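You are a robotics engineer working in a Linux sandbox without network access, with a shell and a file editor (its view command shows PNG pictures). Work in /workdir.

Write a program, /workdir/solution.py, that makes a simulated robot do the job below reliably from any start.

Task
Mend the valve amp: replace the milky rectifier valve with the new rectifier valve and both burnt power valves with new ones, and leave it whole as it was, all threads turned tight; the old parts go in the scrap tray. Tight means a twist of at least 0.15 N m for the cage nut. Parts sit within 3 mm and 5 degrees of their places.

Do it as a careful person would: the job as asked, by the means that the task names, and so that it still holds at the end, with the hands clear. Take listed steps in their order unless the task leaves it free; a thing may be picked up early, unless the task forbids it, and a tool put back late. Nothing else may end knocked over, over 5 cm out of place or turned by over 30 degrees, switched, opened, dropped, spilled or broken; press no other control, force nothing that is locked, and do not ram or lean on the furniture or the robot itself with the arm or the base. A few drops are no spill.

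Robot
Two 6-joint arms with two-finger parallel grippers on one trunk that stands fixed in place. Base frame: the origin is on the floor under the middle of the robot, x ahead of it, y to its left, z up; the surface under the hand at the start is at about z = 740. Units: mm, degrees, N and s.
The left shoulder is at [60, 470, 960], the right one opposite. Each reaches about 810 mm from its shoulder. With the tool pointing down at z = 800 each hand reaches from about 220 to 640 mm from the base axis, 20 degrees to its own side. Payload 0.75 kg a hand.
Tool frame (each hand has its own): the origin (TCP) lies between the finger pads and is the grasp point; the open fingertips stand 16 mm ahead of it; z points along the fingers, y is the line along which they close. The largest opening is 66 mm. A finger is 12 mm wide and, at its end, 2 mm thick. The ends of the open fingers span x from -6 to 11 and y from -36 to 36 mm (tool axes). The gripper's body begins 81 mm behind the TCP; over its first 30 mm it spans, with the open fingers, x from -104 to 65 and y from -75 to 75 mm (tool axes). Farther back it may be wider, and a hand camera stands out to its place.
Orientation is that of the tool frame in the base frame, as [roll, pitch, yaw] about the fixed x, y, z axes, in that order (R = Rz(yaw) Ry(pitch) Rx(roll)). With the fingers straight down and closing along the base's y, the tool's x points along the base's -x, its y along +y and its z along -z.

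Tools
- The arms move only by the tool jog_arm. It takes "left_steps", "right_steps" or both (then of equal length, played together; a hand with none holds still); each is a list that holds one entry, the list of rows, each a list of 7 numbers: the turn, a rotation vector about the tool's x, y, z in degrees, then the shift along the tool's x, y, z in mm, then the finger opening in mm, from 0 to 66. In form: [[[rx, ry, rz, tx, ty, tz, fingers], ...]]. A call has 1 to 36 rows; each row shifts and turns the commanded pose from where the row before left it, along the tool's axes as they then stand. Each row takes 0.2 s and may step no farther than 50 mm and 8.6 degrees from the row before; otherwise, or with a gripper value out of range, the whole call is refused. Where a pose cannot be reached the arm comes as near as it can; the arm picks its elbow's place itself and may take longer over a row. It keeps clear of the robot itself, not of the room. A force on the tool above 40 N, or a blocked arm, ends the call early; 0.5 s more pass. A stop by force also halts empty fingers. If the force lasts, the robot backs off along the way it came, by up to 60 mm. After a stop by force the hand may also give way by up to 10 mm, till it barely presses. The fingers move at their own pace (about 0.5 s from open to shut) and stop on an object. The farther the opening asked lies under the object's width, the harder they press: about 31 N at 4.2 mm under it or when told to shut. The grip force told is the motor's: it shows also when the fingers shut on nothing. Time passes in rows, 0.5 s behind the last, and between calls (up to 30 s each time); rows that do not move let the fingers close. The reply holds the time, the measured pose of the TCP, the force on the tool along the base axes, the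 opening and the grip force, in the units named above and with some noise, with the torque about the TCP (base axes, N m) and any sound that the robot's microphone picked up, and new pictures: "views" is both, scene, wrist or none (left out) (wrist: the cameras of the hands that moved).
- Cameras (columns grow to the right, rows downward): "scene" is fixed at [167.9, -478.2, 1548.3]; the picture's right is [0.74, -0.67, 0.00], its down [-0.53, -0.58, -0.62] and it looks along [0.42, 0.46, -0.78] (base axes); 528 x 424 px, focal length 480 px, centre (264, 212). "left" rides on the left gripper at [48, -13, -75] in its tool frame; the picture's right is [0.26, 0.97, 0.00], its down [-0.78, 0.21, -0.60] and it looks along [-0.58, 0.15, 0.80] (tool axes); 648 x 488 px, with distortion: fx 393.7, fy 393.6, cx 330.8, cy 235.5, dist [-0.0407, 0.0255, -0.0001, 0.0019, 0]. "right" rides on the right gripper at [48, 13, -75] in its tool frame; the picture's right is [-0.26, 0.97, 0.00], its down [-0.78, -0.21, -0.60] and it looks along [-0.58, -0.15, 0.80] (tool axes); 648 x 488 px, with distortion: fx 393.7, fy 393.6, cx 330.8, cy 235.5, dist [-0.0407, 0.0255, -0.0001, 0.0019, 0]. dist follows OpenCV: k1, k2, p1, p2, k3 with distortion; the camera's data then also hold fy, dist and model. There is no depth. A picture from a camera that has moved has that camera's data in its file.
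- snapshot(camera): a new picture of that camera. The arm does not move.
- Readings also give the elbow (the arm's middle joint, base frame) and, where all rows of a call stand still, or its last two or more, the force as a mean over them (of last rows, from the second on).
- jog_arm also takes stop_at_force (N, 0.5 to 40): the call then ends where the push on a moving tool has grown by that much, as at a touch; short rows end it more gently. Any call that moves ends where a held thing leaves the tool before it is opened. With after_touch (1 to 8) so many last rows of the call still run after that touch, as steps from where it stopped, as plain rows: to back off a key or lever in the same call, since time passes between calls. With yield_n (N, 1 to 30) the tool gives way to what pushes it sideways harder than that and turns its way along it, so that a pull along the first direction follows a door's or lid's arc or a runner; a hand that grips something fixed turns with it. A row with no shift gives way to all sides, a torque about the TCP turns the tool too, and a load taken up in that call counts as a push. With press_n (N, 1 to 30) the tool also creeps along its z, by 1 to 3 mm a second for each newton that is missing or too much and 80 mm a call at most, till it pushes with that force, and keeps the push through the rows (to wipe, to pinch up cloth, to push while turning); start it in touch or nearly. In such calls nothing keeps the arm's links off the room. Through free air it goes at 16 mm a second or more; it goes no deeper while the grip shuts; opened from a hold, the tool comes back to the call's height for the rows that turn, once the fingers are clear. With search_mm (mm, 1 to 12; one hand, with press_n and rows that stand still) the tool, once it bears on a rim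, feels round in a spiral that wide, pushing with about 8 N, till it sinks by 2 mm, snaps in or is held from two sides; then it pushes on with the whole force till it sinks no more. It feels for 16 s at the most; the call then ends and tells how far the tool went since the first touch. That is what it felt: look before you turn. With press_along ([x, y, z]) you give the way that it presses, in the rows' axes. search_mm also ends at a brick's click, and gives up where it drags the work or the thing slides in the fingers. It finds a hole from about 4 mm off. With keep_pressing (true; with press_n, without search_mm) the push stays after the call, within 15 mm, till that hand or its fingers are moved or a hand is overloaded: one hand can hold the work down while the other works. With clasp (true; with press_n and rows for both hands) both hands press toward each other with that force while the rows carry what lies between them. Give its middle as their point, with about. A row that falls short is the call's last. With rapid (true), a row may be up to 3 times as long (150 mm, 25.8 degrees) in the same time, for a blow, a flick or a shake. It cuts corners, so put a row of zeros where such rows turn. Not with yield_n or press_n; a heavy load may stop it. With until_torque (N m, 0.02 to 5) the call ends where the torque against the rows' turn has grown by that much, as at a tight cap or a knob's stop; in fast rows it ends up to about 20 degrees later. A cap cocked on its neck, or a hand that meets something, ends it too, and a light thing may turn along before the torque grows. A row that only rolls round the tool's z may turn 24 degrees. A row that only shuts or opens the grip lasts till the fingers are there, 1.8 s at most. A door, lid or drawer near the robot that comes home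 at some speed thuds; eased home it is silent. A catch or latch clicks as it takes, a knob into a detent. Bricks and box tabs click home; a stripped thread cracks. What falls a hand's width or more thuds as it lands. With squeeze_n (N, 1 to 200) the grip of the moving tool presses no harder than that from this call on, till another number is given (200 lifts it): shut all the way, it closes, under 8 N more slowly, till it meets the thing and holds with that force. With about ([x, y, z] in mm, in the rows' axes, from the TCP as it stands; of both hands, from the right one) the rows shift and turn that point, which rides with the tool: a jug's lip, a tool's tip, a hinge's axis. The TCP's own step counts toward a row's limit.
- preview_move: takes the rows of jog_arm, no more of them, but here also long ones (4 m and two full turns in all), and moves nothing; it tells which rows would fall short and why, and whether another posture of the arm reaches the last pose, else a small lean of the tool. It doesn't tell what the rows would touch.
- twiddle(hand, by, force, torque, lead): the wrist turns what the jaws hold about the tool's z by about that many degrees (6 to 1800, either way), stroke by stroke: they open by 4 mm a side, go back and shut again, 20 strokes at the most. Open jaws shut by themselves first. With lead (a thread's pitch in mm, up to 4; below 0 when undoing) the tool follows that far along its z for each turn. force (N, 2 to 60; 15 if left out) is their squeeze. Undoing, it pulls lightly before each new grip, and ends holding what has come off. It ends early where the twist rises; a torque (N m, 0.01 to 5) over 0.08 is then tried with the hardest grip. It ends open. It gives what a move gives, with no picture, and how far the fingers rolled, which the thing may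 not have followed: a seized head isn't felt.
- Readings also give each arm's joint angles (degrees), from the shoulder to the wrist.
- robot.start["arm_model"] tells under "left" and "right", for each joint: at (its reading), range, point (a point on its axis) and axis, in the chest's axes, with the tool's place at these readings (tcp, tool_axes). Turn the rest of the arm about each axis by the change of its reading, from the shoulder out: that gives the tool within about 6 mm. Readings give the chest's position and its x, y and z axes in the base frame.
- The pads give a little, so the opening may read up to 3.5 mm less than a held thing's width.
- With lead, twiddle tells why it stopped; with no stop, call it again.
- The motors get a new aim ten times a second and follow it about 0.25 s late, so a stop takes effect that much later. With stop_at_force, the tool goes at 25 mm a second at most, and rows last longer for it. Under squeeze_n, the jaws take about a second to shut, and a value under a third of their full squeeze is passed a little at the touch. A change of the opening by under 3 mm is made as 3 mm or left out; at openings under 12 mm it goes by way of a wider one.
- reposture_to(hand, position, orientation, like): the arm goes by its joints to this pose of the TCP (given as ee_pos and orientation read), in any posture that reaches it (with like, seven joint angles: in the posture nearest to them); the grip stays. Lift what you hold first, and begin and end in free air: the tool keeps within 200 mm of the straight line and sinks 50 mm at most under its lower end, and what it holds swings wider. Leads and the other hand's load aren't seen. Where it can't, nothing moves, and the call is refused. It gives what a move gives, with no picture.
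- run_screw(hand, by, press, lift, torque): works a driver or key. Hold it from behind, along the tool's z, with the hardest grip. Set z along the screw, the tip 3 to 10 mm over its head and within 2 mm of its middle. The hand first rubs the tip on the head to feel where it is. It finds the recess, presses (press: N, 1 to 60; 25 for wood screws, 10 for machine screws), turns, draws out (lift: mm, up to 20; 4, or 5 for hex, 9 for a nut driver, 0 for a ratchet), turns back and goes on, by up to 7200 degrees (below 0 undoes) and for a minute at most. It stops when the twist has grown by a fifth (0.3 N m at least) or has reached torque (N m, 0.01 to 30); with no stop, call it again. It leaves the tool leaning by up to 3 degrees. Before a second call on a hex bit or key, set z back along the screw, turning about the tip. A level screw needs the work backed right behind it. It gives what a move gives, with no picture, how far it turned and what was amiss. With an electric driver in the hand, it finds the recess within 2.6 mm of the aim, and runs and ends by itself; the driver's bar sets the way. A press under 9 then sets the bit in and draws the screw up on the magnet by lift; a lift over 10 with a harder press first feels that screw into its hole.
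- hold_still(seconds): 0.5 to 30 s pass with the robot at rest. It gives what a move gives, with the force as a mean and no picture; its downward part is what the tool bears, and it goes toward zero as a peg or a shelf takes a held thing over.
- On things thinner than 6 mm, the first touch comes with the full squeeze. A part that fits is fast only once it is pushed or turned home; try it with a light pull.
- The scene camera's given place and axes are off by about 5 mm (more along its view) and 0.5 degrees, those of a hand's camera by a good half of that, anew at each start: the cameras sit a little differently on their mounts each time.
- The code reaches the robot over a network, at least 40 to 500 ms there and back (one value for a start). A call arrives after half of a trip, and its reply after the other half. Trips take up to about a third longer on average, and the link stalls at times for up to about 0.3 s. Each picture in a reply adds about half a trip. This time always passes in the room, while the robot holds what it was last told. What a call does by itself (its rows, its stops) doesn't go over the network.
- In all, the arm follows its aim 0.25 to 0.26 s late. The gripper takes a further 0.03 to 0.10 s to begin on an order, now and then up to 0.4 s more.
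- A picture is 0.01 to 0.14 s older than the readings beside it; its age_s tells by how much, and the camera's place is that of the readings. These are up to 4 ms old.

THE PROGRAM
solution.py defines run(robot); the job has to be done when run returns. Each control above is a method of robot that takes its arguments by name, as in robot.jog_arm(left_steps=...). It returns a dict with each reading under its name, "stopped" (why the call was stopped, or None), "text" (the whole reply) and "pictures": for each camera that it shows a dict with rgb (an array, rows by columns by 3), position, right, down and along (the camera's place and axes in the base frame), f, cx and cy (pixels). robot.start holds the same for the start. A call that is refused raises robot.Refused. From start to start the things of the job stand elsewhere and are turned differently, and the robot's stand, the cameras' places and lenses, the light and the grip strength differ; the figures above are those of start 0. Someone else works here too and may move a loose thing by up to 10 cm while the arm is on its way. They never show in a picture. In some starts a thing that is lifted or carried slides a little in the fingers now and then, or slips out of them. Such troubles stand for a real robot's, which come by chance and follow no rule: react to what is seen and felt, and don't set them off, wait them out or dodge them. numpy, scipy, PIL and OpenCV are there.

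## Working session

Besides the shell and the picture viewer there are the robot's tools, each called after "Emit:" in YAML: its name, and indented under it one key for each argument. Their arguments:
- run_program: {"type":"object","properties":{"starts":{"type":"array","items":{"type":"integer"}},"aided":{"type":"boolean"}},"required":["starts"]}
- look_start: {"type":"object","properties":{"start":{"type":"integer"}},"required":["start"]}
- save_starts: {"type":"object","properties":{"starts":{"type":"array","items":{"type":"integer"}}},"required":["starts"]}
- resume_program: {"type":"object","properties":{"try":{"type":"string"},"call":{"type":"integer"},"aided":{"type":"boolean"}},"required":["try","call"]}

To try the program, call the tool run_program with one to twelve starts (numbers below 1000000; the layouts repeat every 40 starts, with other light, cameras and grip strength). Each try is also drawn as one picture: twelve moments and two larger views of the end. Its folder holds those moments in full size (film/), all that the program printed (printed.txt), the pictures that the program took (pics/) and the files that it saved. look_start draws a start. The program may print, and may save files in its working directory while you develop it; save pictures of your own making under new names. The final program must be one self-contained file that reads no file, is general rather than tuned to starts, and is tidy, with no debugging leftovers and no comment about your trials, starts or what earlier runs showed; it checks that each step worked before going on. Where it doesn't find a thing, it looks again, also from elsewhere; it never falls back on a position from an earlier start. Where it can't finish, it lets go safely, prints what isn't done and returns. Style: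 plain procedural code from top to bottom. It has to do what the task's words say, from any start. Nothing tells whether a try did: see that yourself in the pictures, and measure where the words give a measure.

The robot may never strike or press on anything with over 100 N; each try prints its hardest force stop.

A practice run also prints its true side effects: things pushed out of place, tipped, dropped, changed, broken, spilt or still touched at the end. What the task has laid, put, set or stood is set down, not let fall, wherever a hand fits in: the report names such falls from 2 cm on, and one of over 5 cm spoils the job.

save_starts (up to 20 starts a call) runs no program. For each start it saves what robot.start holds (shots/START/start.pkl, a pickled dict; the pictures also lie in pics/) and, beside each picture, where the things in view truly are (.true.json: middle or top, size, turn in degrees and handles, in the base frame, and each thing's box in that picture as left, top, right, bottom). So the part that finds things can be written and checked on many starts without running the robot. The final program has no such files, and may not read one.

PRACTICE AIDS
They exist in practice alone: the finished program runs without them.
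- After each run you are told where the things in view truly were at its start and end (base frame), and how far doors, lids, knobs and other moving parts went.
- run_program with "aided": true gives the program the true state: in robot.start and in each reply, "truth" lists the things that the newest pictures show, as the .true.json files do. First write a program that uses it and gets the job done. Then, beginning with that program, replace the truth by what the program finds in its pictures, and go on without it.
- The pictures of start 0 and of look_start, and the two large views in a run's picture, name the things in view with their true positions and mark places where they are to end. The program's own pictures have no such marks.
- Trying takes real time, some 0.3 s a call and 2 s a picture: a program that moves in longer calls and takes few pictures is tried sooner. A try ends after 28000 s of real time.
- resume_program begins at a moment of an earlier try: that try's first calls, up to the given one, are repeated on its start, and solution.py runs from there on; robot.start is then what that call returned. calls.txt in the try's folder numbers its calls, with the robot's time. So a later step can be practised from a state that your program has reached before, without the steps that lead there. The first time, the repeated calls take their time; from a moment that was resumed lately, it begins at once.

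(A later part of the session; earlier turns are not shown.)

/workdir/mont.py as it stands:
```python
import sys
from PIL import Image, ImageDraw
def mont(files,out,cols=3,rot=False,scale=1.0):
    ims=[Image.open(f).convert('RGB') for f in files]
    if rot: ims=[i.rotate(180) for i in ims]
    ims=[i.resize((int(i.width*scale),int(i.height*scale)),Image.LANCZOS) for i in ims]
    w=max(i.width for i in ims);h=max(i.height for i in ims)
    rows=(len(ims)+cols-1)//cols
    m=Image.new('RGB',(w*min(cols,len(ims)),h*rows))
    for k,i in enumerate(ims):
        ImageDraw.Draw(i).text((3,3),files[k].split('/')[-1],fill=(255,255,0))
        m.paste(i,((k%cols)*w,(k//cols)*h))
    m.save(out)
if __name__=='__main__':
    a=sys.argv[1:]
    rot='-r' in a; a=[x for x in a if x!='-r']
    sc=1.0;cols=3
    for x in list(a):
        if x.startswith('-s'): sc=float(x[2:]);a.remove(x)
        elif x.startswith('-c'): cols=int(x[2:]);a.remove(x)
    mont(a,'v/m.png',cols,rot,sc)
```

```bash
cd /workdir && grep "out of reach, app" runs/067_start*/trace.txt | cut -c1-420; sed -n '/^\[156 /,/^\[172 /p' runs/067_start13/trace.txt | grep -v "truth" | cut -c1-200 | head -40
```

```text
runs/067_start26/trace.txt:[223 692s] travel<approach r 27  [279.5 -49.3 814. ] F [-0.4  1.8  1.9] Tz -0.06 gap 66.0  {'right hand out of reach, approached as far as the arm can': "row 22 (row 22: the arm would meet the robot's body; short by 13.0 mm and 0.0 degrees)"}
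runs/067_start8/trace.txt:[456 1224s] travel<approach r 18  [280.2 -45.8 805.4] F [-1.9 -6.7  1.4] Tz 0.02 gap 66.0  {'right hand out of reach, approached as far as the arm can': "row 12 (row 12: the arm would meet the robot's body; short by 7.0 mm and 4.0 degrees)"}
runs/067_start8/trace.txt:[463 1234s] travel<approach r 10  [272.2 -30.7 822.9] F [0.3 1.7 1.2] Tz -0.04 gap 66.0  {'right hand out of reach, approached as far as the arm can': "row 4 (row 4: the arm would meet the robot's body; short by 19.0 mm and 1.0 degrees)"}
runs/067_start8/trace.txt:[470 1245s] travel<approach r 12  [275.9 -41.7 805.1] F [-0.5 -1.6 -1.2] Tz 0.04 gap 66.0  {'right hand out of reach, approached as far as the arm can': "row 11 (row 11: the arm would meet the robot's body; short by 3.0 mm and 0.0 degrees)"}
runs/067_start8/trace.txt:[477 1255s] travel<approach r 11  [272.  -30.4 826. ] F [-0.2  0.4  1.4] Tz -0.06 gap 66.0  {'right hand out of reach, approached as far as the arm can': "row 5 (row 5: the arm would meet the robot's body; short by 23.0 mm and 1.0 degrees)"}
runs/067_start8/trace.txt:[481 1258s] set_grip<let_go r 4  [272.3 -31.3 824.2] F [0.7 2.  0.7] Tz -0.07 gap 66.0  {'right hand out of reach, approached as far as the arm can': "row 1 (row 1: the arm would meet the robot's body; short by 8.0 mm and 0.0 degrees)"}
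runs/067_start8/trace.txt:[485 1262s] set_grip<let_go r 4  [272.4 -31.6 823.2] F [0.3 1.2 1.9] Tz -0.04 gap 66.0  {'right hand out of reach, approached as far as the arm can': "row 1 (row 1: the arm would meet the robot's body; short by 7.0 mm and 0.0 degrees)"}
runs/067_start8/trace.txt:[486 1262s] travel<park r 26  [272.4 -31.8 823. ] F [0.4 0.  1.4] Tz -0.03 gap 66.0  {'right hand out of reach, approached as far as the arm can': "row 1 (row 1: the arm would meet the robot's body; short by 5.0 mm and 0.0 degrees)"}
runs/067_start8/trace.txt:[490 1266s] set_grip<let_go r 4  [272.5 -32.3 822.5] F [0.  0.  0.2] Tz -0.06 gap 66.0  {'right hand out of reach, approached as far as the arm can': "row 1 (row 1: the arm would meet the robot's body; short by 6.0 mm and 0.0 degrees)"}
runs/067_start8/trace.txt:[494 1269s] set_grip<let_go r 4  [272.6 -32.6 822. ] F [ 0.3 -1.6  1.3] Tz -0.02 gap 66.0  {'right hand out of reach, approached as far as the arm can': "row 1 (row 1: the arm would meet the robot's body; short by 6.0 mm and 0.0 degrees)"}
runs/067_start8/trace.txt:[498 1272s] set_grip<let_go r 4  [272.5 -32.6 821.5] F [-1.  -0.6  1.8] Tz 0.01 gap 66.0  {'right hand out of reach, approached as far as the arm can': "row 1 (row 1: the arm would meet the robot's body; short by 6.0 mm and 0.0 degrees)"}
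runs/067_start8/trace.txt:[502 1276s] set_grip<let_go r 4  [272.5 -32.8 821.2] F [-0.6 -0.1  1.1] Tz -0.04 gap 66.0  {'right hand out of reach, approached as far as the arm can': "row 1 (row 1: the arm would meet the robot's body; short by 6.0 mm and 0.0 degrees)"}
runs/067_start8/trace.txt:[506 1279s] set_grip<let_go r 4  [272.7 -33.1 820.6] F [ 0.7 -1.7  0. ] Tz 0.02 gap 66.0  {'right hand out of reach, approached as far as the arm can': "row 1 (row 1: the arm would meet the robot's body; short by 6.0 mm and 0.0 degrees)"}
runs/067_start8/trace.txt:[510 1282s] set_grip<let_go r 4  [272.7 -33.2 820.3] F [ 0.3 -0.6  0.1] Tz 0.02 gap 66.0  {'right hand out of reach, approached as far as the arm can': "row 1 (row 1: the arm would meet the robot's body; short by 6.0 mm and 0.0 degrees)"}
[156 585s] push<pull r 7  [ 470.5 -252.5  779.3] F [ 1.1  0.8 -3. ] Tz 0.01 gap 17.8  
[157 587s] push<pull r 7  [ 469.6 -253.1  781.8] F [ 3.4  2.1 -2.9] Tz 0.01 gap 17.8  
[158 589s] push<pull r 7  [ 468.1 -254.2  783.2] F [-0.4 -0.1 -3.4] Tz 0.02 gap 17.8  
[159 591s] push<pull r 7  [ 470.6 -253.2  787.7] F [ 0.3  0.3 -2.8] Tz 0.03 gap 17.8  
[160 594s] push<pull r 7  [ 470.3 -252.9  791.7] F [ 1.1  0.3 -3.3] Tz 0.01 gap 17.8  
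[161 596s] move<lift r 8  [ 468.  -254.5  806.7] F [-1.3  0.2 -1.4] Tz 0.03 gap 17.8  
[162 596s] LOOK put_down FAILED amp 0.56/71 r[ 1.7 -1.2  0.3  0.  -0.   0. ] nut 0.16/59 d[-0. -0. -0. -0.  0. -0.] 2.2s
[162 596s] INJECT DROP nut [ 374.2 -117.4  803.5]
[163 609s] travel<put_down r 36  [ 383.4 -124.3  842.2] F [-2.7 -3.3 -0.8] Tz 0.01 gap 17.8  
[164 612s] travel<put_down r 12  [ 375.7 -116.3  808.4] F [0.9 0.7 1.3] Tz 0.0 gap 0.0  
[164 612s] Trouble: the nut slipped out.
[164 612s] checkpoint t164
[165 612s] RECOVER
[166 614s] hold_still r 0 {'seconds': 0.5} [ 375.5 -116.5  808.1] F [-0.1 -0.   1.3] Tz -0.02 gap 0.0  
[167 615s] hold_still r 0 {'seconds': 0.5} [ 375.4 -116.6  807.7] F [ 0.2 -0.2  1.2] Tz 0.01 gap 0.0  
[168 617s] set_grip<let_go r 4  [ 376.9 -117.   807.6] F [ 1.4  1.8 -0.8] Tz -0.03 gap 16.0  
[169 620s] move<release r 11  [ 378.5 -117.   879.2] F [2.4 2.2 0.4] Tz -0.01 gap 16.0  
[170 621s] set_grip<release r 4  [ 379.  -116.9  878.3] F [ 2.6  3.2 -0. ] Tz 0.01 gap 66.1  
[171 626s] travel<peer r 17  [ 261.  -195.2 1024.3] F [-0.5 -0.1 -0.5] Tz 0.0 gap 66.1  
[172 626s] LOOK survey_view ok amp 0.91/199 r[ 1.5 -1.3 -0.2  0.   0.2  0.1] 1.3s
```

```bash
cd /workdir && ls runs/067_start13/ | head -80 | tr '\n' ' '; python3 mont.py -c3 runs/067_start13/hunt_109_0.jpg runs/067_start13/hunt_114_0.jpg runs/067_start13/hunt_146_0.jpg runs/067_start13/fit_150_0.jpg runs/067_start13/fit_152_0.jpg runs/067_start13/fit_162_0.jpg
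```

```text
calls.txt ck_k0.pkl ck_k1.pkl ck_k2.pkl ck_k3.pkl ck_k4.pkl ck_k5.pkl ck_s0.pkl ck_s1.pkl ck_s11.pkl ck_t164.pkl ck_t245.pkl ck_t364.pkl ck_t412.pkl ck_t99.pkl film film.png fit_009_0.jpg fit_018_0.jpg fit_022_0.jpg fit_024_0.jpg fit_025_0.jpg fit_028_0.jpg fit_030_0.jpg fit_031_0.jpg fit_033_0.jpg fit_035_0.jpg fit_098_0.jpg fit_107_0.jpg fit_109_0.jpg fit_110_0.jpg fit_112_0.jpg fit_114_0.jpg fit_115_0.jpg fit_117_0.jpg fit_119_0.jpg fit_120_0.jpg fit_122_0.jpg fit_124_0.jpg fit_126_0.jpg fit_127_0.jpg fit_129_0.jpg fit_131_0.jpg fit_132_0.jpg fit_134_0.jpg fit_136_0.jpg fit_138_0.jpg fit_140_0.jpg fit_141_0.jpg fit_144_0.jpg fit_146_0.jpg fit_147_0.jpg fit_150_0.jpg fit_152_0.jpg fit_162_0.jpg fit_172_0.jpg fit_174_0.jpg fit_176_0.jpg fit_177_0.jpg fit_179_0.jpg fit_181_0.jpg fit_191_0.jpg fit_194_0.jpg fit_201_0.jpg fit_204_0.jpg fit_206_0.jpg fit_221_0.jpg fit_224_0.jpg fit_226_0.jpg fit_232_0.jpg fit_234_0.jpg fit_236_0.jpg fit_253_0.jpg fit_255_0.jpg fit_256_0.jpg fit_258_0.jpg fit_261_0.jpg fit_270_0.jpg fit_272_0.jpg fit_280_0.jpg 
```

View /workdir/v/m.png

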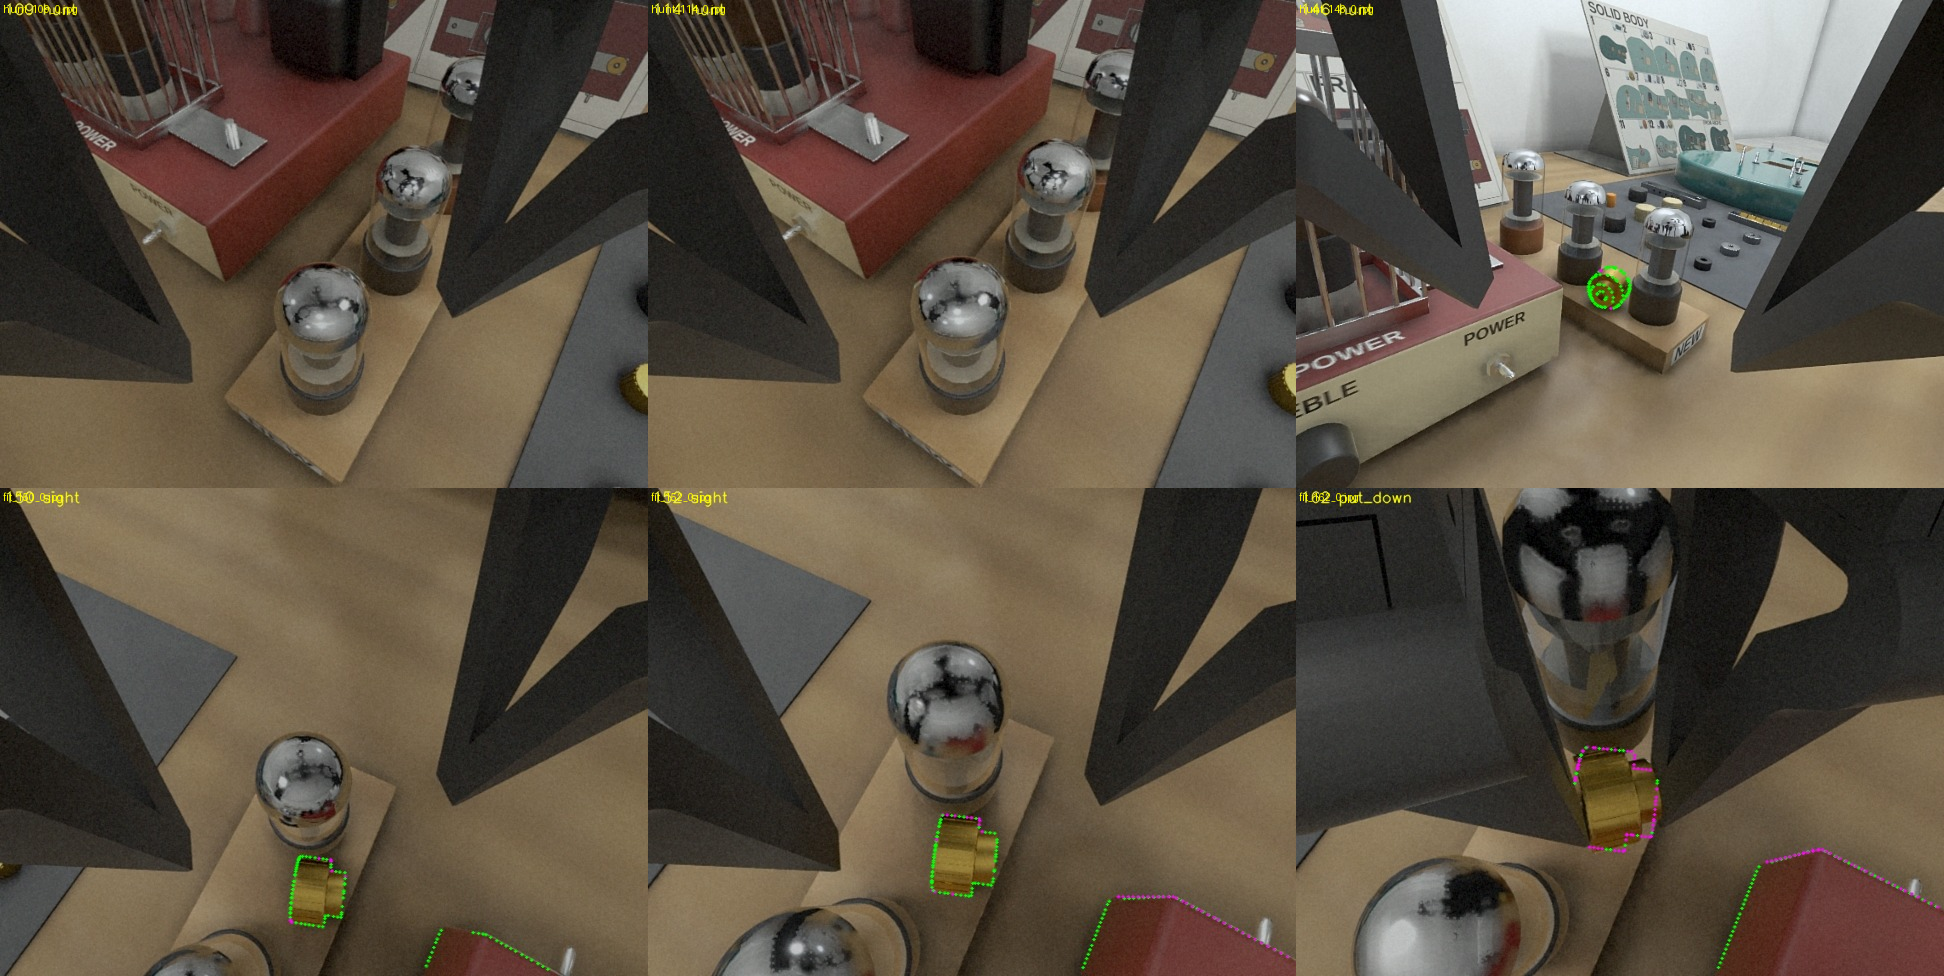

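```bash
cd /workdir && grep -n "truth new power" runs/067_start13/trace.txt | cut -c1-120 | head -12; sed -n '/^\[172 /,/^\[232 /p' runs/067_start13/trace.txt | grep -v "push<\|truth" | cut -c1-180 | head -70
```

```text
117:[100 339s]   truth new power valve [509.0, -263.0, 785.0] -87.0 0
118:[100 339s]   truth new power valve [445.0, -268.0, 785.0] -89.0 0
219:[165 612s]   truth new power valve [511.0, -263.0, 785.0] -87.0 0
220:[165 612s]   truth new power valve [379.0, -80.0, 766.0] 142.0 65
330:[246 811s]   truth new power valve [511.0, -263.0, 785.0] -87.0 0
331:[246 811s]   truth new power valve [425.0, -93.0, 755.0] -1.0 94
491:[365 1081s]   truth new power valve [511.0, -263.0, 785.0] -87.0 0
492:[365 1081s]   truth new power valve [425.0, -93.0, 755.0] -1.0 94
565:[413 1200s]   truth new power valve [511.0, -263.0, 785.0] -87.0 0
566:[413 1200s]   truth new power valve [425.0, -93.0, 755.0] -1.0 94
[172 626s] LOOK survey_view ok amp 0.91/199 r[ 1.5 -1.3 -0.2  0.   0.2  0.1] 1.3s
[172 626s] HUNT nut [ 375.6 -112.3  752. ] 75/89 0.44/42 1 views 4s
[173 634s] travel<peer r 19  [ 250.7  -76.6 1023.4] F [-1.3 -3.  -2.2] Tz -0.01 gap 66.1  
[174 634s] LOOK survey_view ok amp 0.93/187 r[-0.2  0.2  0.3  0.1  0.1  0. ] 1.3s
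[174 634s] HUNT nut [ 374.7 -111.5  746.9] 1/179 0.58/101 2 views 6s
[175 645s] travel<peer r 24  [ 352.4 -144.3  822.6] F [ 1.6  1.5 -0.1] Tz -0.01 gap 66.1  
[176 645s] LOOK survey_view ok amp 0.98/167 r[-0.1 -0.3  0.3 -0.1 -0.1  0. ] 1.4s
[176 645s] HUNT nut [ 376.  -111.1  752. ] -20/91 0.60/98 2 views 5s
[177 645s] LOOK confirm ok amp 0.97/169 r[ 0.1 -0.1  0.   0.   0.   0. ] nut 0.65/49 d[-0.7 -0.  -0.8 -2.8 -0.8 -0.1] 5.9s
[177 645s] SETTLE nut [ 376.8 -110.9  751.2] -22/92 -> [ 376.8 -110.9  752. ] -22/90 
[177 645s] APPROACH right nut grip -0/48 [ 376.8 -110.9  752. ] -22/90
[178 660s] travel<approach r 33  [331.1 -95.8 815.8] F [-0.7 -2.5 -0.1] Tz 0.03 gap 66.1  
[179 660s] LOOK sight ok amp 0.75/159 r[ 0.5 -0.5  0.4 -0.   0.1  0.1] nut 0.86/99 d[-1.3 -0.2 -0.3  0.1 -0.8  0.7] 1.5s
[180 662s] move<approach r 7  [ 350.7 -102.2  788.9] F [-0.9 -1.5 -0.3] Tz -0.01 gap 66.1  
[181 662s] LOOK sight ok amp 0.68/150 r[ 0.4  0.3  0.1 -0.   0.1 -0.1] nut 0.86/126 d[ 0.2 -0.1  0.4 -0.5 -0.1  0. ] 1.6s
[182 665s] set_grip<approach r 4  [ 350.9 -102.2  788.9] F [ 0.   0.7 -0.2] Tz -0.04 gap 34.0  
[183 668s] move<approach r 9  [ 372.5 -113.5  762.5] F [-0.9 -1.1 -1. ] Tz -0.03 gap 34.0  
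[184 669s] set_grip<lift r 4  [ 372.7 -113.4  762.6] F [-0.2 -0.1  0.1] Tz -0.02 gap 21.4  
[190 682s] move<lift r 8  [ 376.4 -111.2  793.1] F [ 1.   2.5 -1.7] Tz -0.02 gap 21.4  
[191 682s] LOOK put_down ok amp 0.58/113 r[-0.2 -0.2  0.3  0.   0.1  0. ] nut 0.77/136 d[ 0.4 -0.   0.1  0.1  0.4  0. ] 1.7s
[192 693s] travel<put_down r 36  [ 375.  -116.8  803.1] F [-0.5  0.2 -1.1] Tz -0.02 gap 21.4  
[193 694s] travel<put_down r 1  [ 375.  -116.8  803.1] F [ 0.2  0.2 -0.4] Tz -0.03 gap 21.4  
[194 694s] LOOK put_down ok amp 0.96/106 r[-0.1  0.5 -0.7 -0.  -0.1 -0.2] nut 0.90/136 d[ 0.   0.  -0.1 -0.1 -0.3 -0. ] 1.4s
[195 697s] move<put_down r 7  [ 375.8 -116.1  773.5] F [-1.5 -3.1 -1.1] Tz 0.04 gap 21.4  
[196 699s] lower<put_down r 6  [ 375.9 -115.9  759.8] F [-2.6 -4.7  1.5] Tz 0.0 gap 21.4  
[197 701s] lower<put_down r 4  [ 376.2 -115.6  759.7] F [-3.9 -6.2  6. ] Tz 0.0 gap 21.4  
[198 702s] set_grip<let_go r 4  [ 376.8 -114.9  760.2] F [-1.9 -3.6  1. ] Tz 0.06 gap 37.4  
[199 706s] move<release r 11  [359.9 -88.2 812.5] F [ 1.7  3.2 -1.2] Tz 0.0 gap 37.4  
[200 707s] set_grip<release r 4  [360.  -87.9 813.3] F [ 0.1  1.  -0.5] Tz 0.0 gap 66.1  
[200 707s] SETTLE nut [ 380.5 -120.   748.7] 121/3 -> [ 380.5 -120.   749. ] 121/0 
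[201 707s] LOOK sight ok amp 0.94/102 r[ 0.6 -1.3 -0.2 -0.1 -0.1 -0. ] nut 0.95/104 d[ 0.1 -1.1  0.   0.   0.  -0.1] 1.5s
[201 707s] SETTLE nut [ 381.3 -119.3  749. ] 121/0 -> [ 381.3 -119.3  749. ] 121/0 
[201 707s] APPROACH right nut grip 90/15 [ 381.3 -119.3  749. ] 166/0
[202 717s] travel<approach r 36  [ 381.8 -102.1  830.1] F [ 4.4  5.  -2.2] Tz 0.01 gap 66.1  
[203 719s] travel<approach r 7  [ 382.9 -102.5  830.9] F [-1.7 -1.7 -1.6] Tz 0.0 gap 66.1  
[204 719s] LOOK sight ok amp 1.00/29 r[ 2.4 -1.  -0.7  0.2  0.1  0.2] nut 0.99/99 d[ 0.5 -1.2  0.   0.   0.   0. ] 1.8s
[205 722s] move<approach r 7  [ 381.2 -111.2  803.6] F [-0.7 -3.2  0.4] Tz 0.0 gap 66.1  
[206 722s] LOOK sight ok amp 1.00/14 r[ 1.5 -0.7 -0.1 -0.  -0.  -0. ] nut 0.97/120 d[ 0.  -0.2  0.   0.   0.   0.2] 1.3s
[207 724s] set_grip<approach r 4  [ 381.2 -110.7  803.8] F [ 0.6  0.7 -0.3] Tz 0.03 gap 40.0  
[208 727s] move<approach r 10  [ 379.5 -118.2  766.6] F [ 1.   1.6 -0.6] Tz -0.03 gap 40.0  
[209 728s] move<approach r 6  [ 378.5 -118.9  765.9] F [-2.  -2.  -0.4] Tz 0.01 gap 40.0  
[210 730s] set_grip<lift r 4  [ 378.7 -119.   766.3] F [-2.  -2.2  0.1] Tz 0.03 gap 21.2  
[217 745s] move<lift r 8  [ 380.2 -118.1  796.1] F [ 1.2  2.2 -1.5] Tz 0.0 gap 21.2  
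[218 758s] travel<put_nut_on r 36  [ 473.7 -162.   956.4] F [ 4.5  4.2 -0.4] Tz -0.01 gap 21.2  
[219 762s] travel<put_nut_on r 17  [ 499.7 -177.7  865.2] F [-1.7 -1.  -1. ] Tz -0.02 gap 21.2  
[220 764s] move<mate r 7  [ 500.9 -176.7  847. ] F [0.7 0.2 0.1] Tz -0.05 gap 21.2  
[221 764s] LOOK mate ok amp 0.64/104 r[-0.7 -0.6  0.6 -0.2  0.   0.1] nut 0.95/124 d[ 0.1  1.2  0.4 -0.4 -0.1  0. ] 2.1s
[222 767s] move<mate r 6  [ 500.1 -178.3  838.3] F [-1.9 -1.1 -0.8] Tz -0.03 gap 21.2  
[223 769s] move<mate r 6  [ 501.6 -180.1  838.3] F [ 2.3  1.3 -1.1] Tz -0.04 gap 21.2  
[224 769s] LOOK mate ok amp 0.70/100 r[-0.3 -0.8  0.3 -0.1  0.   0.1] nut 0.96/124 d[ 0.1  0.1 -0.1 -0.1 -0.1  0. ] 2.2s
[225 772s] move<mate r 6  [ 500.8 -179.9  838.2] F [-0.2 -0.3 -1.1] Tz -0.01 gap 21.2  
[226 772s] LOOK mate ok amp 0.71/99 r[ 0.  -0.7  0.3 -0.  -0.  -0. ] nut 0.96/124 d[ 0.   0.  -0.  -0.1 -0.1  0. ] 1.8s
[229 779s] set_grip<let_go r 4  [ 499.9 -179.7  826.8] F [3.5 1.8 0. ] Tz 0.01 gap 37.3  
[230 782s] move<release r 11  [ 498.7 -193.   894.3] F [-2.9 -0.8 -1. ] Tz -0.03 gap 37.3  
[231 784s] set_grip<release r 4  [ 499.  -193.   894.7] F [-1.2 -0.6 -0.7] Tz -0.04 gap 66.1  
[232 784s] LOOK check_home ok amp 0.82/260 r[-0.1 -0.4  0.1  0.3  0.  -0.1] nut 0.88/99 d[ 0.   0.4 -0.2  0.1 -0.   0. ] 1.7s
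```

```bash
cd /workdir && show(){ sed -n "/^\[$2 /,/^\[$3 /p" runs/067_start$1/trace.txt | grep -v "push<\|truth [nmbsv]\|hold_still\|checkpoint\|survey_view" | cut -c1-170; }; show 0 91 134; echo; show 0 195 258 | grep -v "set_grip\|travel<peer"
```

```text
[91 338s] move<lift r 15  [ 503.7 -176.5  865.6] F [ 1.2  0.7 -0.9] Tz 0.0 gap 0.0  
[91 338s] Trouble: the nut slipped out.
[92 338s] RECOVER
[92 338s]   truth cage nut [500.0, -156.0, 808.0] 180.0 90
[95 343s] set_grip<let_go r 4  [ 503.2 -176.4  866.4] F [ 2.1  1.4 -0.3] Tz 0.0 gap 16.1  
[96 346s] move<release r 11  [ 502.2 -188.8  930.5] F [-0.1 -1.  -0.7] Tz 0.0 gap 16.1  
[97 348s] set_grip<release r 4  [ 502.3 -188.3  931.1] F [-0.6 -0.1 -1.2] Tz -0.04 gap 65.8  
[98 353s] travel<peer r 20  [ 363.6 -221.  1025.9] F [ 0.8 -0.6 -0.3] Tz 0.02 gap 65.8  
[99 353s] HUNT nut [ 493.6 -161.7  806.1] -1/0 0.51/45 1 views 4s
[100 361s] travel<peer r 15  [ 470.4 -178.9  886.1] F [1.6 1.3 0.5] Tz -0.01 gap 65.8  
[101 361s] HUNT nut [ 497.4 -164.   807.2] 44/35 0.49/137 2 views 8s
[102 361s] LOOK confirm ok amp 0.73/149 r[ 0.2  0.1  0.2  0.   0.1 -0. ] nut 0.56/89 d[ 1.3  0.6 -0.7 -0.2  0.4 -0.3] 4.7s
[102 361s] SETTLE nut [ 498.1 -162.5  807.4] 43/35 -> [ 498.1 -162.5  807.4] 43/35 
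[102 361s]   truth cage nut [500.0, -156.0, 808.0] 180.0 90
[102 361s] STEP put_nut_on 5
[102 361s] APPROACH right nut grip 90/15 [ 498.1 -162.5  807.4] -11/35
[103 376s] travel<approach r 26  [ 471.5 -213.7  871.6] F [ 1.4  0.3 -0.3] Tz 0.02 gap 65.8  
[104 376s] LOOK sight ok amp 0.81/209 r[ 0.1 -3.5 -1.6  0.4 -0.2  0.4] nut 0.62/88 d[  1.9  -1.9   0.9   0.7 -11.5   0.5] 3.3s
[104 376s] Trouble: the right arm can't reach its place.
[105 376s] RECOVER
[105 376s]   truth cage nut [500.0, -156.0, 808.0] 180.0 90
[108 383s] set_grip<let_go r 4  [ 471.3 -213.5  871.8] F [ 1.   0.3 -0.1] Tz -0.03 gap 65.8  
[109 386s] move<release r 11  [ 448.2 -238.9  925.3] F [-0.2  0.6 -0.2] Tz -0.05 gap 65.8  
[110 388s] set_grip<release r 4  [ 448.2 -238.9  925.5] F [ 0.5  0.  -0.7] Tz -0.06 gap 65.8  
[110 388s] Trouble: the nut can't be reached.
[111 388s] RECOVER
[111 388s]   truth cage nut [500.0, -156.0, 808.0] 180.0 90
[114 395s] set_grip<let_go r 4  [ 447.9 -238.6  925.8] F [ 0.5 -0.2 -0.8] Tz 0.01 gap 65.8  
[115 398s] move<release r 11  [ 425.  -263.2  981.9] F [ 0.8  0.4 -1.3] Tz -0.12 gap 65.8  
[116 400s] set_grip<release r 4  [ 424.5 -263.3  981.7] F [ 0.   0.2 -1.1] Tz -0.08 gap 65.8  
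[117 406s] travel<peer r 27  [ 368.8 -206.  1026.1] F [-0.5 -1.1 -1.1] Tz 0.01 gap 65.8  
[118 406s] HUNT nut [ 494.1 -159.3  809.3] 60/56 0.46/48 1 views 5s
[119 415s] travel<peer r 15  [ 470.2 -177.2  886.2] F [-0.7 -0.7  0.3] Tz 0.0 gap 65.8  
[120 415s] HUNT nut [ 497.2 -165.4  808.2] -89/84 0.66/111 2 views 6s
[121 415s] LOOK confirm ok amp 0.79/151 r[-0.4  0.3 -0.2  0.1 -0.  -0.1] nut 0.91/88 d[ 0.4 -0.2 -0.7 -1.8 -5.8 -0. ] 7.4s
[121 415s] SETTLE nut [ 497.3 -166.2  807.5] -91/89 -> [ 497.3 -166.2  808.9] -91/90 
[121 415s]   truth cage nut [500.0, -156.0, 808.0] 180.0 90
[121 415s] APPROACH right nut grip -0/138 [ 497.3 -166.2  808.9] 89/90
[122 429s] travel<approach r 27  [ 496.2 -220.8  870.4] F [ 0.1  1.2 -1. ] Tz -0.08 gap 65.8  
[123 429s] LOOK sight ok amp 0.62/168 r[-0.6 -2.6 -2.  -0.3 -0.2  0.2] nut 0.83/106 d[ 0.   0.3  0.2  0.1  2.1 -0.2] 1.9s
[124 432s] move<approach r 7  [ 500.9 -194.1  851.1] F [0.9 0.4 0.5] Tz -0.05 gap 65.8  
[125 432s] LOOK sight ok amp 0.70/136 r[-0.3  0.5 -0.7 -0.  -0.1  0.1] nut 0.89/135 d[-0.3  0.1 -1.  -0.  -0.3 -0.7] 1.8s
[126 435s] set_grip<approach r 4  [ 500.8 -194.2  851.2] F [ 0.8  0.6 -0.2] Tz -0.1 gap 33.9  
[127 438s] move<approach r 9  [ 508.7 -171.1  827.8] F [ 1.3 -0.5 -0.3] Tz 0.09 gap 33.9  
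[128 440s] set_grip<lift r 4  [ 508.7 -171.1  827.8] F [0.3 0.3 0.1] Tz -0.02 gap 22.8  
[132 449s] INJECT DROP nut [ 513.8 -169.8  871.5]
[133 453s] move<lift r 10  [ 509.9 -169.8  861.7] F [ 1.2  0.6 -2.5] Tz -0.01 gap 0.0  
[133 453s] Trouble: the nut slipped out.
[134 453s] RECOVER

[195 606s] LOOK sight ok amp 0.68/54 r[-0.5  0.5 -0.4 -0.  -0.1  0. ] nut 0.93/125 d[-0.1  0.3  0.   0.   0.  -0.2] 1.4s
[197 612s] move<approach r 9  [ 374.4 -102.1  771.3] F [-0.9  1.2 -0.5] Tz 0.02 gap 39.9  
[198 614s] move<approach r 6  [ 371.8 -104.6  770. ] F [ 0.7 -0.8 -1.2] Tz 0.0 gap 39.9  
[199 616s] move<approach r 6  [ 373.7 -102.5  771.8] F [-1.7 -1.4 -0.1] Tz 0.0 gap 39.9  
[205 630s] move<lift r 8  [373.8 -98.9 806.9] F [ 0.2  0.1 -0.6] Tz 0.01 gap 21.3  
[206 633s] travel<put_nut_on r 22  [ 371.3 -100.3  971.6] F [-0.3 -0.5 -1.5] Tz -0.03 gap 0.0 stopped in row 8 (right hand): the held thing left the tool; the commanded p
[206 633s] Trouble: the right arm was stopped: stopped in row 8 (right hand): the held thing left the tool; the commanded pose is now the measured one.
[207 633s] RECOVER
[207 633s]   truth cage nut [300.0, -166.0, 751.0] -101.0 90
[211 642s] move<release r 11  [ 377.9 -111.6 1041.6] F [ 1.7  0.8 -0.1] Tz -0.03 gap 16.1  
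[214 650s] HUNT nut [ 296.  -173.7  748.8] -1/179 0.63/54 1 views 4s
[216 658s] HUNT nut [ 296.8 -173.5  751.4] -12/90 0.79/126 2 views 6s
[217 658s] LOOK confirm ok amp 0.91/70 r[ 0.2  0.2 -0.3  0.   0.1 -0.1] nut 0.75/86 d[-0.6  1.  -0.3  0.4  0.1  0.1] 5.4s
[217 658s] SETTLE nut [ 297.2 -172.6  750.9] -12/90 -> [ 297.2 -172.6  752. ] -12/90 
[217 658s]   truth cage nut [300.0, -165.0, 751.0] -101.0 90
[217 658s] APPROACH right nut grip -0/138 [ 297.2 -172.6  752. ] 168/90
[218 672s] travel<approach r 28  [ 359.2 -172.4  817. ] F [ 0.5  1.  -0.9] Tz -0.01 gap 65.5  
[219 672s] LOOK sight ok amp 0.00/0 r[-2.1  1.2 -0.8 -0.1 -0.5 -0.3] nut 0.88/128 d[ 0.6  0.7  1.3 -0.7 -1.4 -0.2] 1.6s
[221 677s] move<approach r 7  [ 334.8 -168.   794.4] F [1.1 0.3 0.3] Tz 0.01 gap 33.6  
[222 677s] LOOK sight ok amp 0.00/0 r[-1.2  0.2  0.4  0.  -0.1 -0.1] nut 0.81/159 d[-0.3 -0.4 -0.2 -0.4  0.1 -0.2] 1.3s
[224 682s] move<approach r 9  [ 309.9 -161.2  768.9] F [ 0.1 -0.1 -1.3] Tz 0.0 gap 33.6  
[231 698s] move<lift r 8  [ 310.5 -159.7  802.1] F [ 0.   0.4 -1. ] Tz 0.03 gap 21.3  
[232 698s] LOOK put_down ok amp 0.00/0 r[-1.5  0.5  0.5  0.  -0.1 -0.1] nut 0.78/170 d[ 0.6  0.1 -0.7  0.1  0.4  0. ] 1.5s
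[233 705s] travel<put_down r 17  [ 332.5 -110.   811.8] F [-1.   0.7 -1.1] Tz 0.04 gap 21.3  
[234 705s] LOOK put_down ok amp 0.00/0 r[-1.   0.6 -0.1  0.  -0.2 -0. ] nut 0.72/169 d[ 0.  -0.  -0.  -0.1 -0.1 -0. ] 1.4s
[235 708s] move<put_down r 7  [ 332.6 -109.3  782.3] F [-0.4 -0.8 -1.6] Tz -0.02 gap 21.3  
[236 710s] lower<put_down r 6  [ 332.4 -108.8  770.4] F [-2.5 -1.7  1.5] Tz 0.09 gap 21.3  
[237 712s] lower<put_down r 4  [ 332.9 -108.1  769.6] F [-3.  -2.8  6. ] Tz 0.05 gap 21.3  
[239 717s] move<release r 11  [ 347.8 -136.   827.1] F [-0.2 -0.2 -0.4] Tz -0.01 gap 37.4  
[240 719s] SETTLE nut [ 314.9 -112.1  751.6] 119/90 -> [ 314.9 -112.1  752. ] 119/90 
[240 719s]   truth cage nut [318.0, -105.0, 751.0] -151.0 90
[241 719s] LOOK sight ok amp 0.83/22 r[-0.   0.2 -0.6  0.2 -0.   0.3] nut 0.84/109 d[ 0.9  0.2 -0.5  0.3 -0.9 -1.6] 1.5s
[241 719s] SETTLE nut [ 315.1 -112.6  751.2] 119/89 -> [ 315.1 -112.6  752. ] 119/90 
[241 719s]   truth cage nut [318.0, -105.0, 751.0] -151.0 90
[241 719s] APPROACH right nut grip -0/48 [ 315.1 -112.6  752. ] 119/90
[242 727s] travel<approach r 28  [284.6 -61.4 803.3] F [ 0.4  0.5 -0.6] Tz -0.03 gap 66.1  
[243 727s] LOOK sight ok amp 0.79/28 r[-0.5  2.7  0.8 -0.3 -0.1 -0.2] nut 0.94/102 d[ 0.4  0.3 -0.7  0.4 -0.6 -0.3] 1.5s
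[244 730s] move<approach r 7  [297.  -81.9 780.7] F [-0.1 -2.8 -0.1] Tz 0.03 gap 66.1  
[245 730s] LOOK sight ok amp 1.00/2 r[-0.4  0.3 -0.1  0.1 -0.1 -0.1] nut 0.97/119 d[-0.2 -0.6  0.6 -0.1 -0.4  0.7] 1.3s
[247 736s] move<approach r 9  [306.4 -99.7 756.4] F [-1.4 -3.1  1.5] Tz 0.04 gap 33.9  
[254 752s] move<lift r 8  [308.8 -99.4 791.8] F [ 0.1  1.4 -0.8] Tz -0.02 gap 0.0 stopped in row 6 (right hand): the held thing left the tool; the commanded pose is now t
[254 752s] Trouble: the right arm was stopped: stopped in row 6 (right hand): the held thing left the tool; the commanded pose is now the measured one.
[255 752s] RECOVER
[255 752s]   truth cage nut [308.0, -83.0, 749.0] -92.0 180
```

```bash
cd /workdir && show(){ sed -n "/^\[$2 /,/^\[$3 /p" runs/067_start$1/trace.txt | grep -v "push<\|truth [nmbsv]\|hold_still\|checkpoint\|survey_view\|set_grip<[lr]e\|travel<peer\|RECOVER" | cut -c1-170; }; show 26 391 446; echo; show 33 390 440 
```

```text
[391 1046s] move<lift r 15  [ 502.5 -166.5  861.6] F [-1.4 -0.9 -0.8] Tz 0.0 gap 0.0  
[391 1046s] Trouble: the nut slipped out.
[392 1046s]   truth cage nut [550.0, -133.0, 803.0] 123.0 180
[396 1053s] move<release r 11  [ 501.2 -178.2  929.6] F [-0.1  0.1 -0.4] Tz 0.02 gap 15.8  
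[399 1060s] HUNT nut [ 549.7 -122.6  803.9] 2/1 0.76/29 1 views 3s
[401 1066s] HUNT nut [ 554.7 -120.8  803. ] 3/178 0.86/81 2 views 5s
[402 1066s] LOOK confirm ok amp 0.77/206 r[ 0.6  0.   0.5 -0.   0.  -0. ] nut 0.93/59 d[ 0.4 -0.3 -0.4 -0.7 -0.5  0.3] 5.8s
[402 1066s] SETTLE nut [ 554.3 -121.   803.4] 2/177 -> [ 554.3 -121.   803. ] 2/180 
[402 1066s]   truth cage nut [550.0, -133.0, 803.0] 123.0 180
[402 1066s] APPROACH right nut grip -22/180 [ 554.3 -121.   803. ] 137/180
[403 1082s] travel<approach r 25  [ 545.5 -127.   889. ] F [-6.1 -5.1 -1.5] Tz 0.03 gap 66.0  
[404 1082s] LOOK sight ok amp 0.59/196 r[-0.4  1.2 -0.5 -0.2  0.2  0.1] nut 0.79/120 d[ 1.2 -0.1 -1.7  0.1 -0.9  0.2] 1.6s
[405 1084s] move<approach r 7  [ 545.9 -126.4  842.4] F [-0.5  0.1 -0.6] Tz -0.02 gap 66.0  
[406 1086s] move<approach r 6  [ 548.2 -126.6  849.6] F [-5.5 -3.6 -1.2] Tz -0.03 gap 66.0  
[407 1086s] LOOK sight ok amp 0.72/168 r[ 0.8 -1.6  0.4 -0.  -0.2 -0.3] nut 0.80/153 d[-0.  -0.2  0.5  0.7 -0.4  0.1] 1.5s
[408 1089s] set_grip<approach r 4  [ 549.1 -125.9  852.9] F [-1.5 -1.  -0.1] Tz 0.02 gap 34.0  
[409 1091s] move<approach r 9  [ 549.8 -125.8  821.6] F [5.6 2.7 7.8] Tz -0.03 gap 34.0  
[410 1093s] set_grip<lift r 4  [ 552.9 -128.6  827.5] F [-7.2 -7.3 -0.7] Tz 0.07 gap 13.9  
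[410 1093s] Trouble: the fingers missed the nut.
[411 1093s]   truth cage nut [552.0, -132.0, 806.0] 130.0 177
[415 1100s] move<release r 11  [ 553.1 -130.8  902.3] F [-7.1 -4.8 -1.2] Tz 0.04 gap 30.0  
[416 1101s] APPROACH right nut grip 22/180 [ 555.4 -121.4  804.2] -178/178
[417 1106s] travel<approach r 9  [ 545.9 -129.1  876. ] F [-3.5 -3.6 -1.3] Tz 0.01 gap 66.0  
[418 1106s] LOOK sight ok amp 0.65/180 r[-0.  -1.1  0.3 -0.2  0.2  0.1] nut 0.83/129 d[ 2.3 -1.2  0.2 -0.7  0.4 -0.5] 1.5s
[419 1108s] move<approach r 7  [ 549.3 -126.8  843.8] F [-1.6 -1.1 -0.3] Tz -0.01 gap 66.0  
[420 1110s] move<approach r 6  [ 549.  -126.3  848.8] F [-2.2 -0.7 -0.7] Tz 0.03 gap 66.0  
[421 1110s] LOOK sight ok amp 0.72/178 r[ 0.7 -1.   0.1  0.   0.  -0.1] nut 0.75/153 d[ 0.4  0.  -0.4  0.2 -0.9  0. ] 1.4s
[422 1112s] set_grip<approach r 4  [ 551.3 -124.8  858.4] F [-6.  -4.3 -0.6] Tz -0.01 gap 34.0  
[423 1115s] move<approach r 10  [ 550.3 -124.1  816.9] F [ 5.9  3.6 -0.2] Tz -0.01 gap 34.0  
[424 1117s] move<approach r 6  [ 550.7 -126.3  818. ] F [-0.5 -0.8 -0.7] Tz -0.03 gap 34.0  
[425 1119s] set_grip<lift r 4  [ 550.8 -126.3  818.3] F [-1.4 -1.3  0.1] Tz -0.01 gap 21.4  
[428 1125s] move<lift r 8  [ 554.5 -124.2  854.2] F [ 1.3  0.8 -0.5] Tz -0.02 gap 21.4  
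[429 1125s] LOOK put_down ok amp 0.70/204 r[ 0.3 -0.5  0.1 -0.2  0.   0.1] nut 0.81/163 d[-0.6 -0.3 -0.3  0.4 -0.9 -0. ] 2.3s
[429 1125s] Trouble: the right arm finds no clear way.
[430 1125s]   truth cage nut [555.0, -129.0, 840.0] 133.0 178
[435 1143s] LOOK put_down ok amp 0.69/235 r[ 0.1 -0.5  0.7 -0.1  0.2  0.1] nut 0.83/165 d[ 0.1  0.  -0.1  0.1 -0.3  0. ] 1.5s
[435 1143s] Trouble: the right arm finds no clear way.
[436 1143s]   truth cage nut [556.0, -127.0, 860.0] 133.0 177
[442 1163s] LOOK put_down ok amp 0.68/251 r[-0.7  0.2  0.7 -0.2  0.2  0. ] nut 0.90/167 d[-0.   0.1 -0.   0.  -0.1  0. ] 1.7s
[442 1163s] Trouble: the right arm finds no clear way.
[443 1163s]   truth cage nut [555.0, -127.0, 889.0] 133.0 176
[446 1178s] draw_in<recover r 3  [ 542.4 -128.8  887.5] F [ 7.   4.9 -0.9] Tz 0.02 gap 21.4  

[390 1081s] travel<put_down r 11  [ 502.6 -170.7  970.8] F [-0.1 -0.1 -2.1] Tz -0.01 gap 0.0  
[390 1081s] Trouble: the nut slipped out.
[391 1081s]   truth cage nut [529.0, -150.0, 803.0] 92.0 180
[395 1088s] move<release r 11  [ 503.1 -184.3 1040. ] F [ 0.   0.9 -0.5] Tz -0.01 gap 16.0  
[398 1095s] HUNT nut [ 528.2 -153.8  804.1] -1/179 0.80/51 1 views 3s
[400 1102s] HUNT nut [ 528.9 -152.9  803.1] 0/177 0.90/159 2 views 5s
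[401 1102s] LOOK confirm ok amp 0.73/181 r[-0.6 -0.6 -0.5  0.  -0.   0. ] nut 0.93/84 d[ 0.3 -0.5 -0.5  0.   1.  -0.6] 7.2s
[401 1102s] SETTLE nut [ 528.4 -153.5  803.6] 1/178 -> [ 528.4 -153.5  803. ] 1/180 
[401 1102s]   truth cage nut [529.0, -150.0, 803.0] 92.0 180
[401 1102s] APPROACH right nut grip -21/160 [ 528.4 -153.5  803. ] -59/180
[402 1121s] travel<approach r 29  [ 548.8 -177.1  876.5] F [-3.  -2.1 -0.8] Tz -0.03 gap 65.9  
[403 1121s] LOOK sight ok amp 0.69/192 r[-0.2  1.1 -1.   0.1  0.4 -0.1] nut 0.98/119 d[ 0.1  0.9 -2.2 -0.6  0.6 -0.5] 1.3s
[404 1124s] move<approach r 7  [ 538.7 -167.3  842.7] F [5.8 2.8 0.5] Tz 0.05 gap 65.9  
[405 1124s] LOOK sight ok amp 0.80/200 r[ 0.4 -0.2  0.   0.2  0.   0.1] nut 0.85/143 d[ 0.  -0.   0.6 -0.1  0.6 -0.4] 1.6s
[406 1126s] set_grip<approach r 4  [ 538.7 -167.4  842.8] F [ 0.  -0.1 -0.4] Tz 0.01 gap 33.9  
[407 1129s] move<approach r 9  [ 534.2 -157.3  818.8] F [ 0.6 -2.1  9.6] Tz -0.13 gap 33.3  
[408 1131s] set_grip<lift r 4  [ 534.7 -158.   821.6] F [-4.  -3.   4.6] Tz 0.0 gap 17.0  
[408 1131s] Trouble: the fingers missed the nut.
[409 1131s]   truth cage nut [530.0, -149.0, 804.0] 80.0 173
[413 1138s] move<release r 11  [ 542.4 -172.   886.4] F [-3.2 -1.2 -0.5] Tz -0.02 gap 33.0  
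[414 1140s] APPROACH right nut grip 21/160 [ 529.1 -152.7  804.6] 107/179
[415 1152s] travel<approach r 31  [ 539.  -176.8  883.5] F [-4.4 -1.6 -0.6] Tz -0.03 gap 65.9  
[416 1152s] LOOK sight ok amp 0.78/268 r[-0.5 -1.9  0.3 -0.1 -0.1  0.1] nut 0.88/125 d[-0.8 -1.8 -0.   0.8 -1.6  0.2] 1.8s
[417 1154s] set_grip<approach r 4  [ 539.5 -176.9  884.2] F [-3.5 -1.5 -1.2] Tz 0.01 gap 33.9  
[418 1156s] move<approach r 7  [ 536.2 -163.1  848.7] F [0.5 0.4 0.8] Tz 0.01 gap 33.9  
[419 1156s] LOOK sight ok amp 0.68/167 r[-1.1  0.1  0.   0.  -0.1  0.1] nut 0.85/113 d[-0.4 -0.   0.5 -0.3  1.1  0.1] 1.6s
[420 1159s] set_grip<approach r 4  [ 536.3 -163.   849. ] F [-2.2 -0.9 -0.6] Tz 0.0 gap 33.9  
[421 1161s] move<approach r 9  [ 533.9 -153.   823.6] F [-11.5  -7.3   7.2] Tz -0.53 gap 32.6  
[422 1163s] set_grip<lift r 4  [ 535.1 -152.6  824.8] F [4.8 1.6 3.5] Tz 0.0 gap 14.7  
[422 1163s] Trouble: the fingers missed the nut.
[423 1163s]   truth cage nut [533.0, -148.0, 804.0] 75.0 175
[427 1171s] move<release r 11  [ 538.6 -169.6  888.6] F [2.4 0.8 0.5] Tz 0.02 gap 30.7  
[428 1172s] APPROACH right nut grip -21/160 [ 530.5 -150.9  804.2] 77/178
[429 1180s] travel<approach r 12  [ 522.8 -175.   881.2] F [-1.   0.1 -0.2] Tz 0.02 gap 65.6  
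[430 1180s] LOOK sight ok amp 0.76/190 r[-0.5 -0.4  0.3  0.  -0.1 -0. ] nut 0.89/103 d[-0.8 -2.4 -0.   0.1 -0.9  0. ] 1.6s
[431 1183s] move<approach r 7  [ 528.  -161.1  850. ] F [-0.8  0.  -0.1] Tz 0.0 gap 65.6  
[432 1183s] LOOK sight ok amp 0.63/173 r[-0.7 -0.  -0.2 -0.  -0.1  0.1] nut 0.86/108 d[ 0.2 -0.1  0.  -0.2  1.5 -1. ] 1.9s
[433 1186s] set_grip<approach r 4  [ 527.8 -161.   850.3] F [-1.3 -0.8 -0.6] Tz -0.02 gap 33.6  
[434 1188s] move<approach r 9  [ 531.3 -148.7  815.4] F [-2.  -0.9 -1.2] Tz -0.03 gap 33.6  
[435 1190s] set_grip<lift r 4  [ 531.7 -148.6  815.8] F [-2.4 -1.2  0.4] Tz -0.02 gap 21.8  
[439 1199s] move<lift r 8  [ 532.1 -147.4  847.7] F [-1.1 -0.5 -2. ] Tz -0.03 gap 21.8  
[440 1199s] LOOK put_down ok amp 0.76/119 r[-0.9 -0.4  0.   0.1 -0.1  0.1] nut 0.79/156 d[-0.6 -0.1  1.   0.6  0.9  0.1] 1.8s
```

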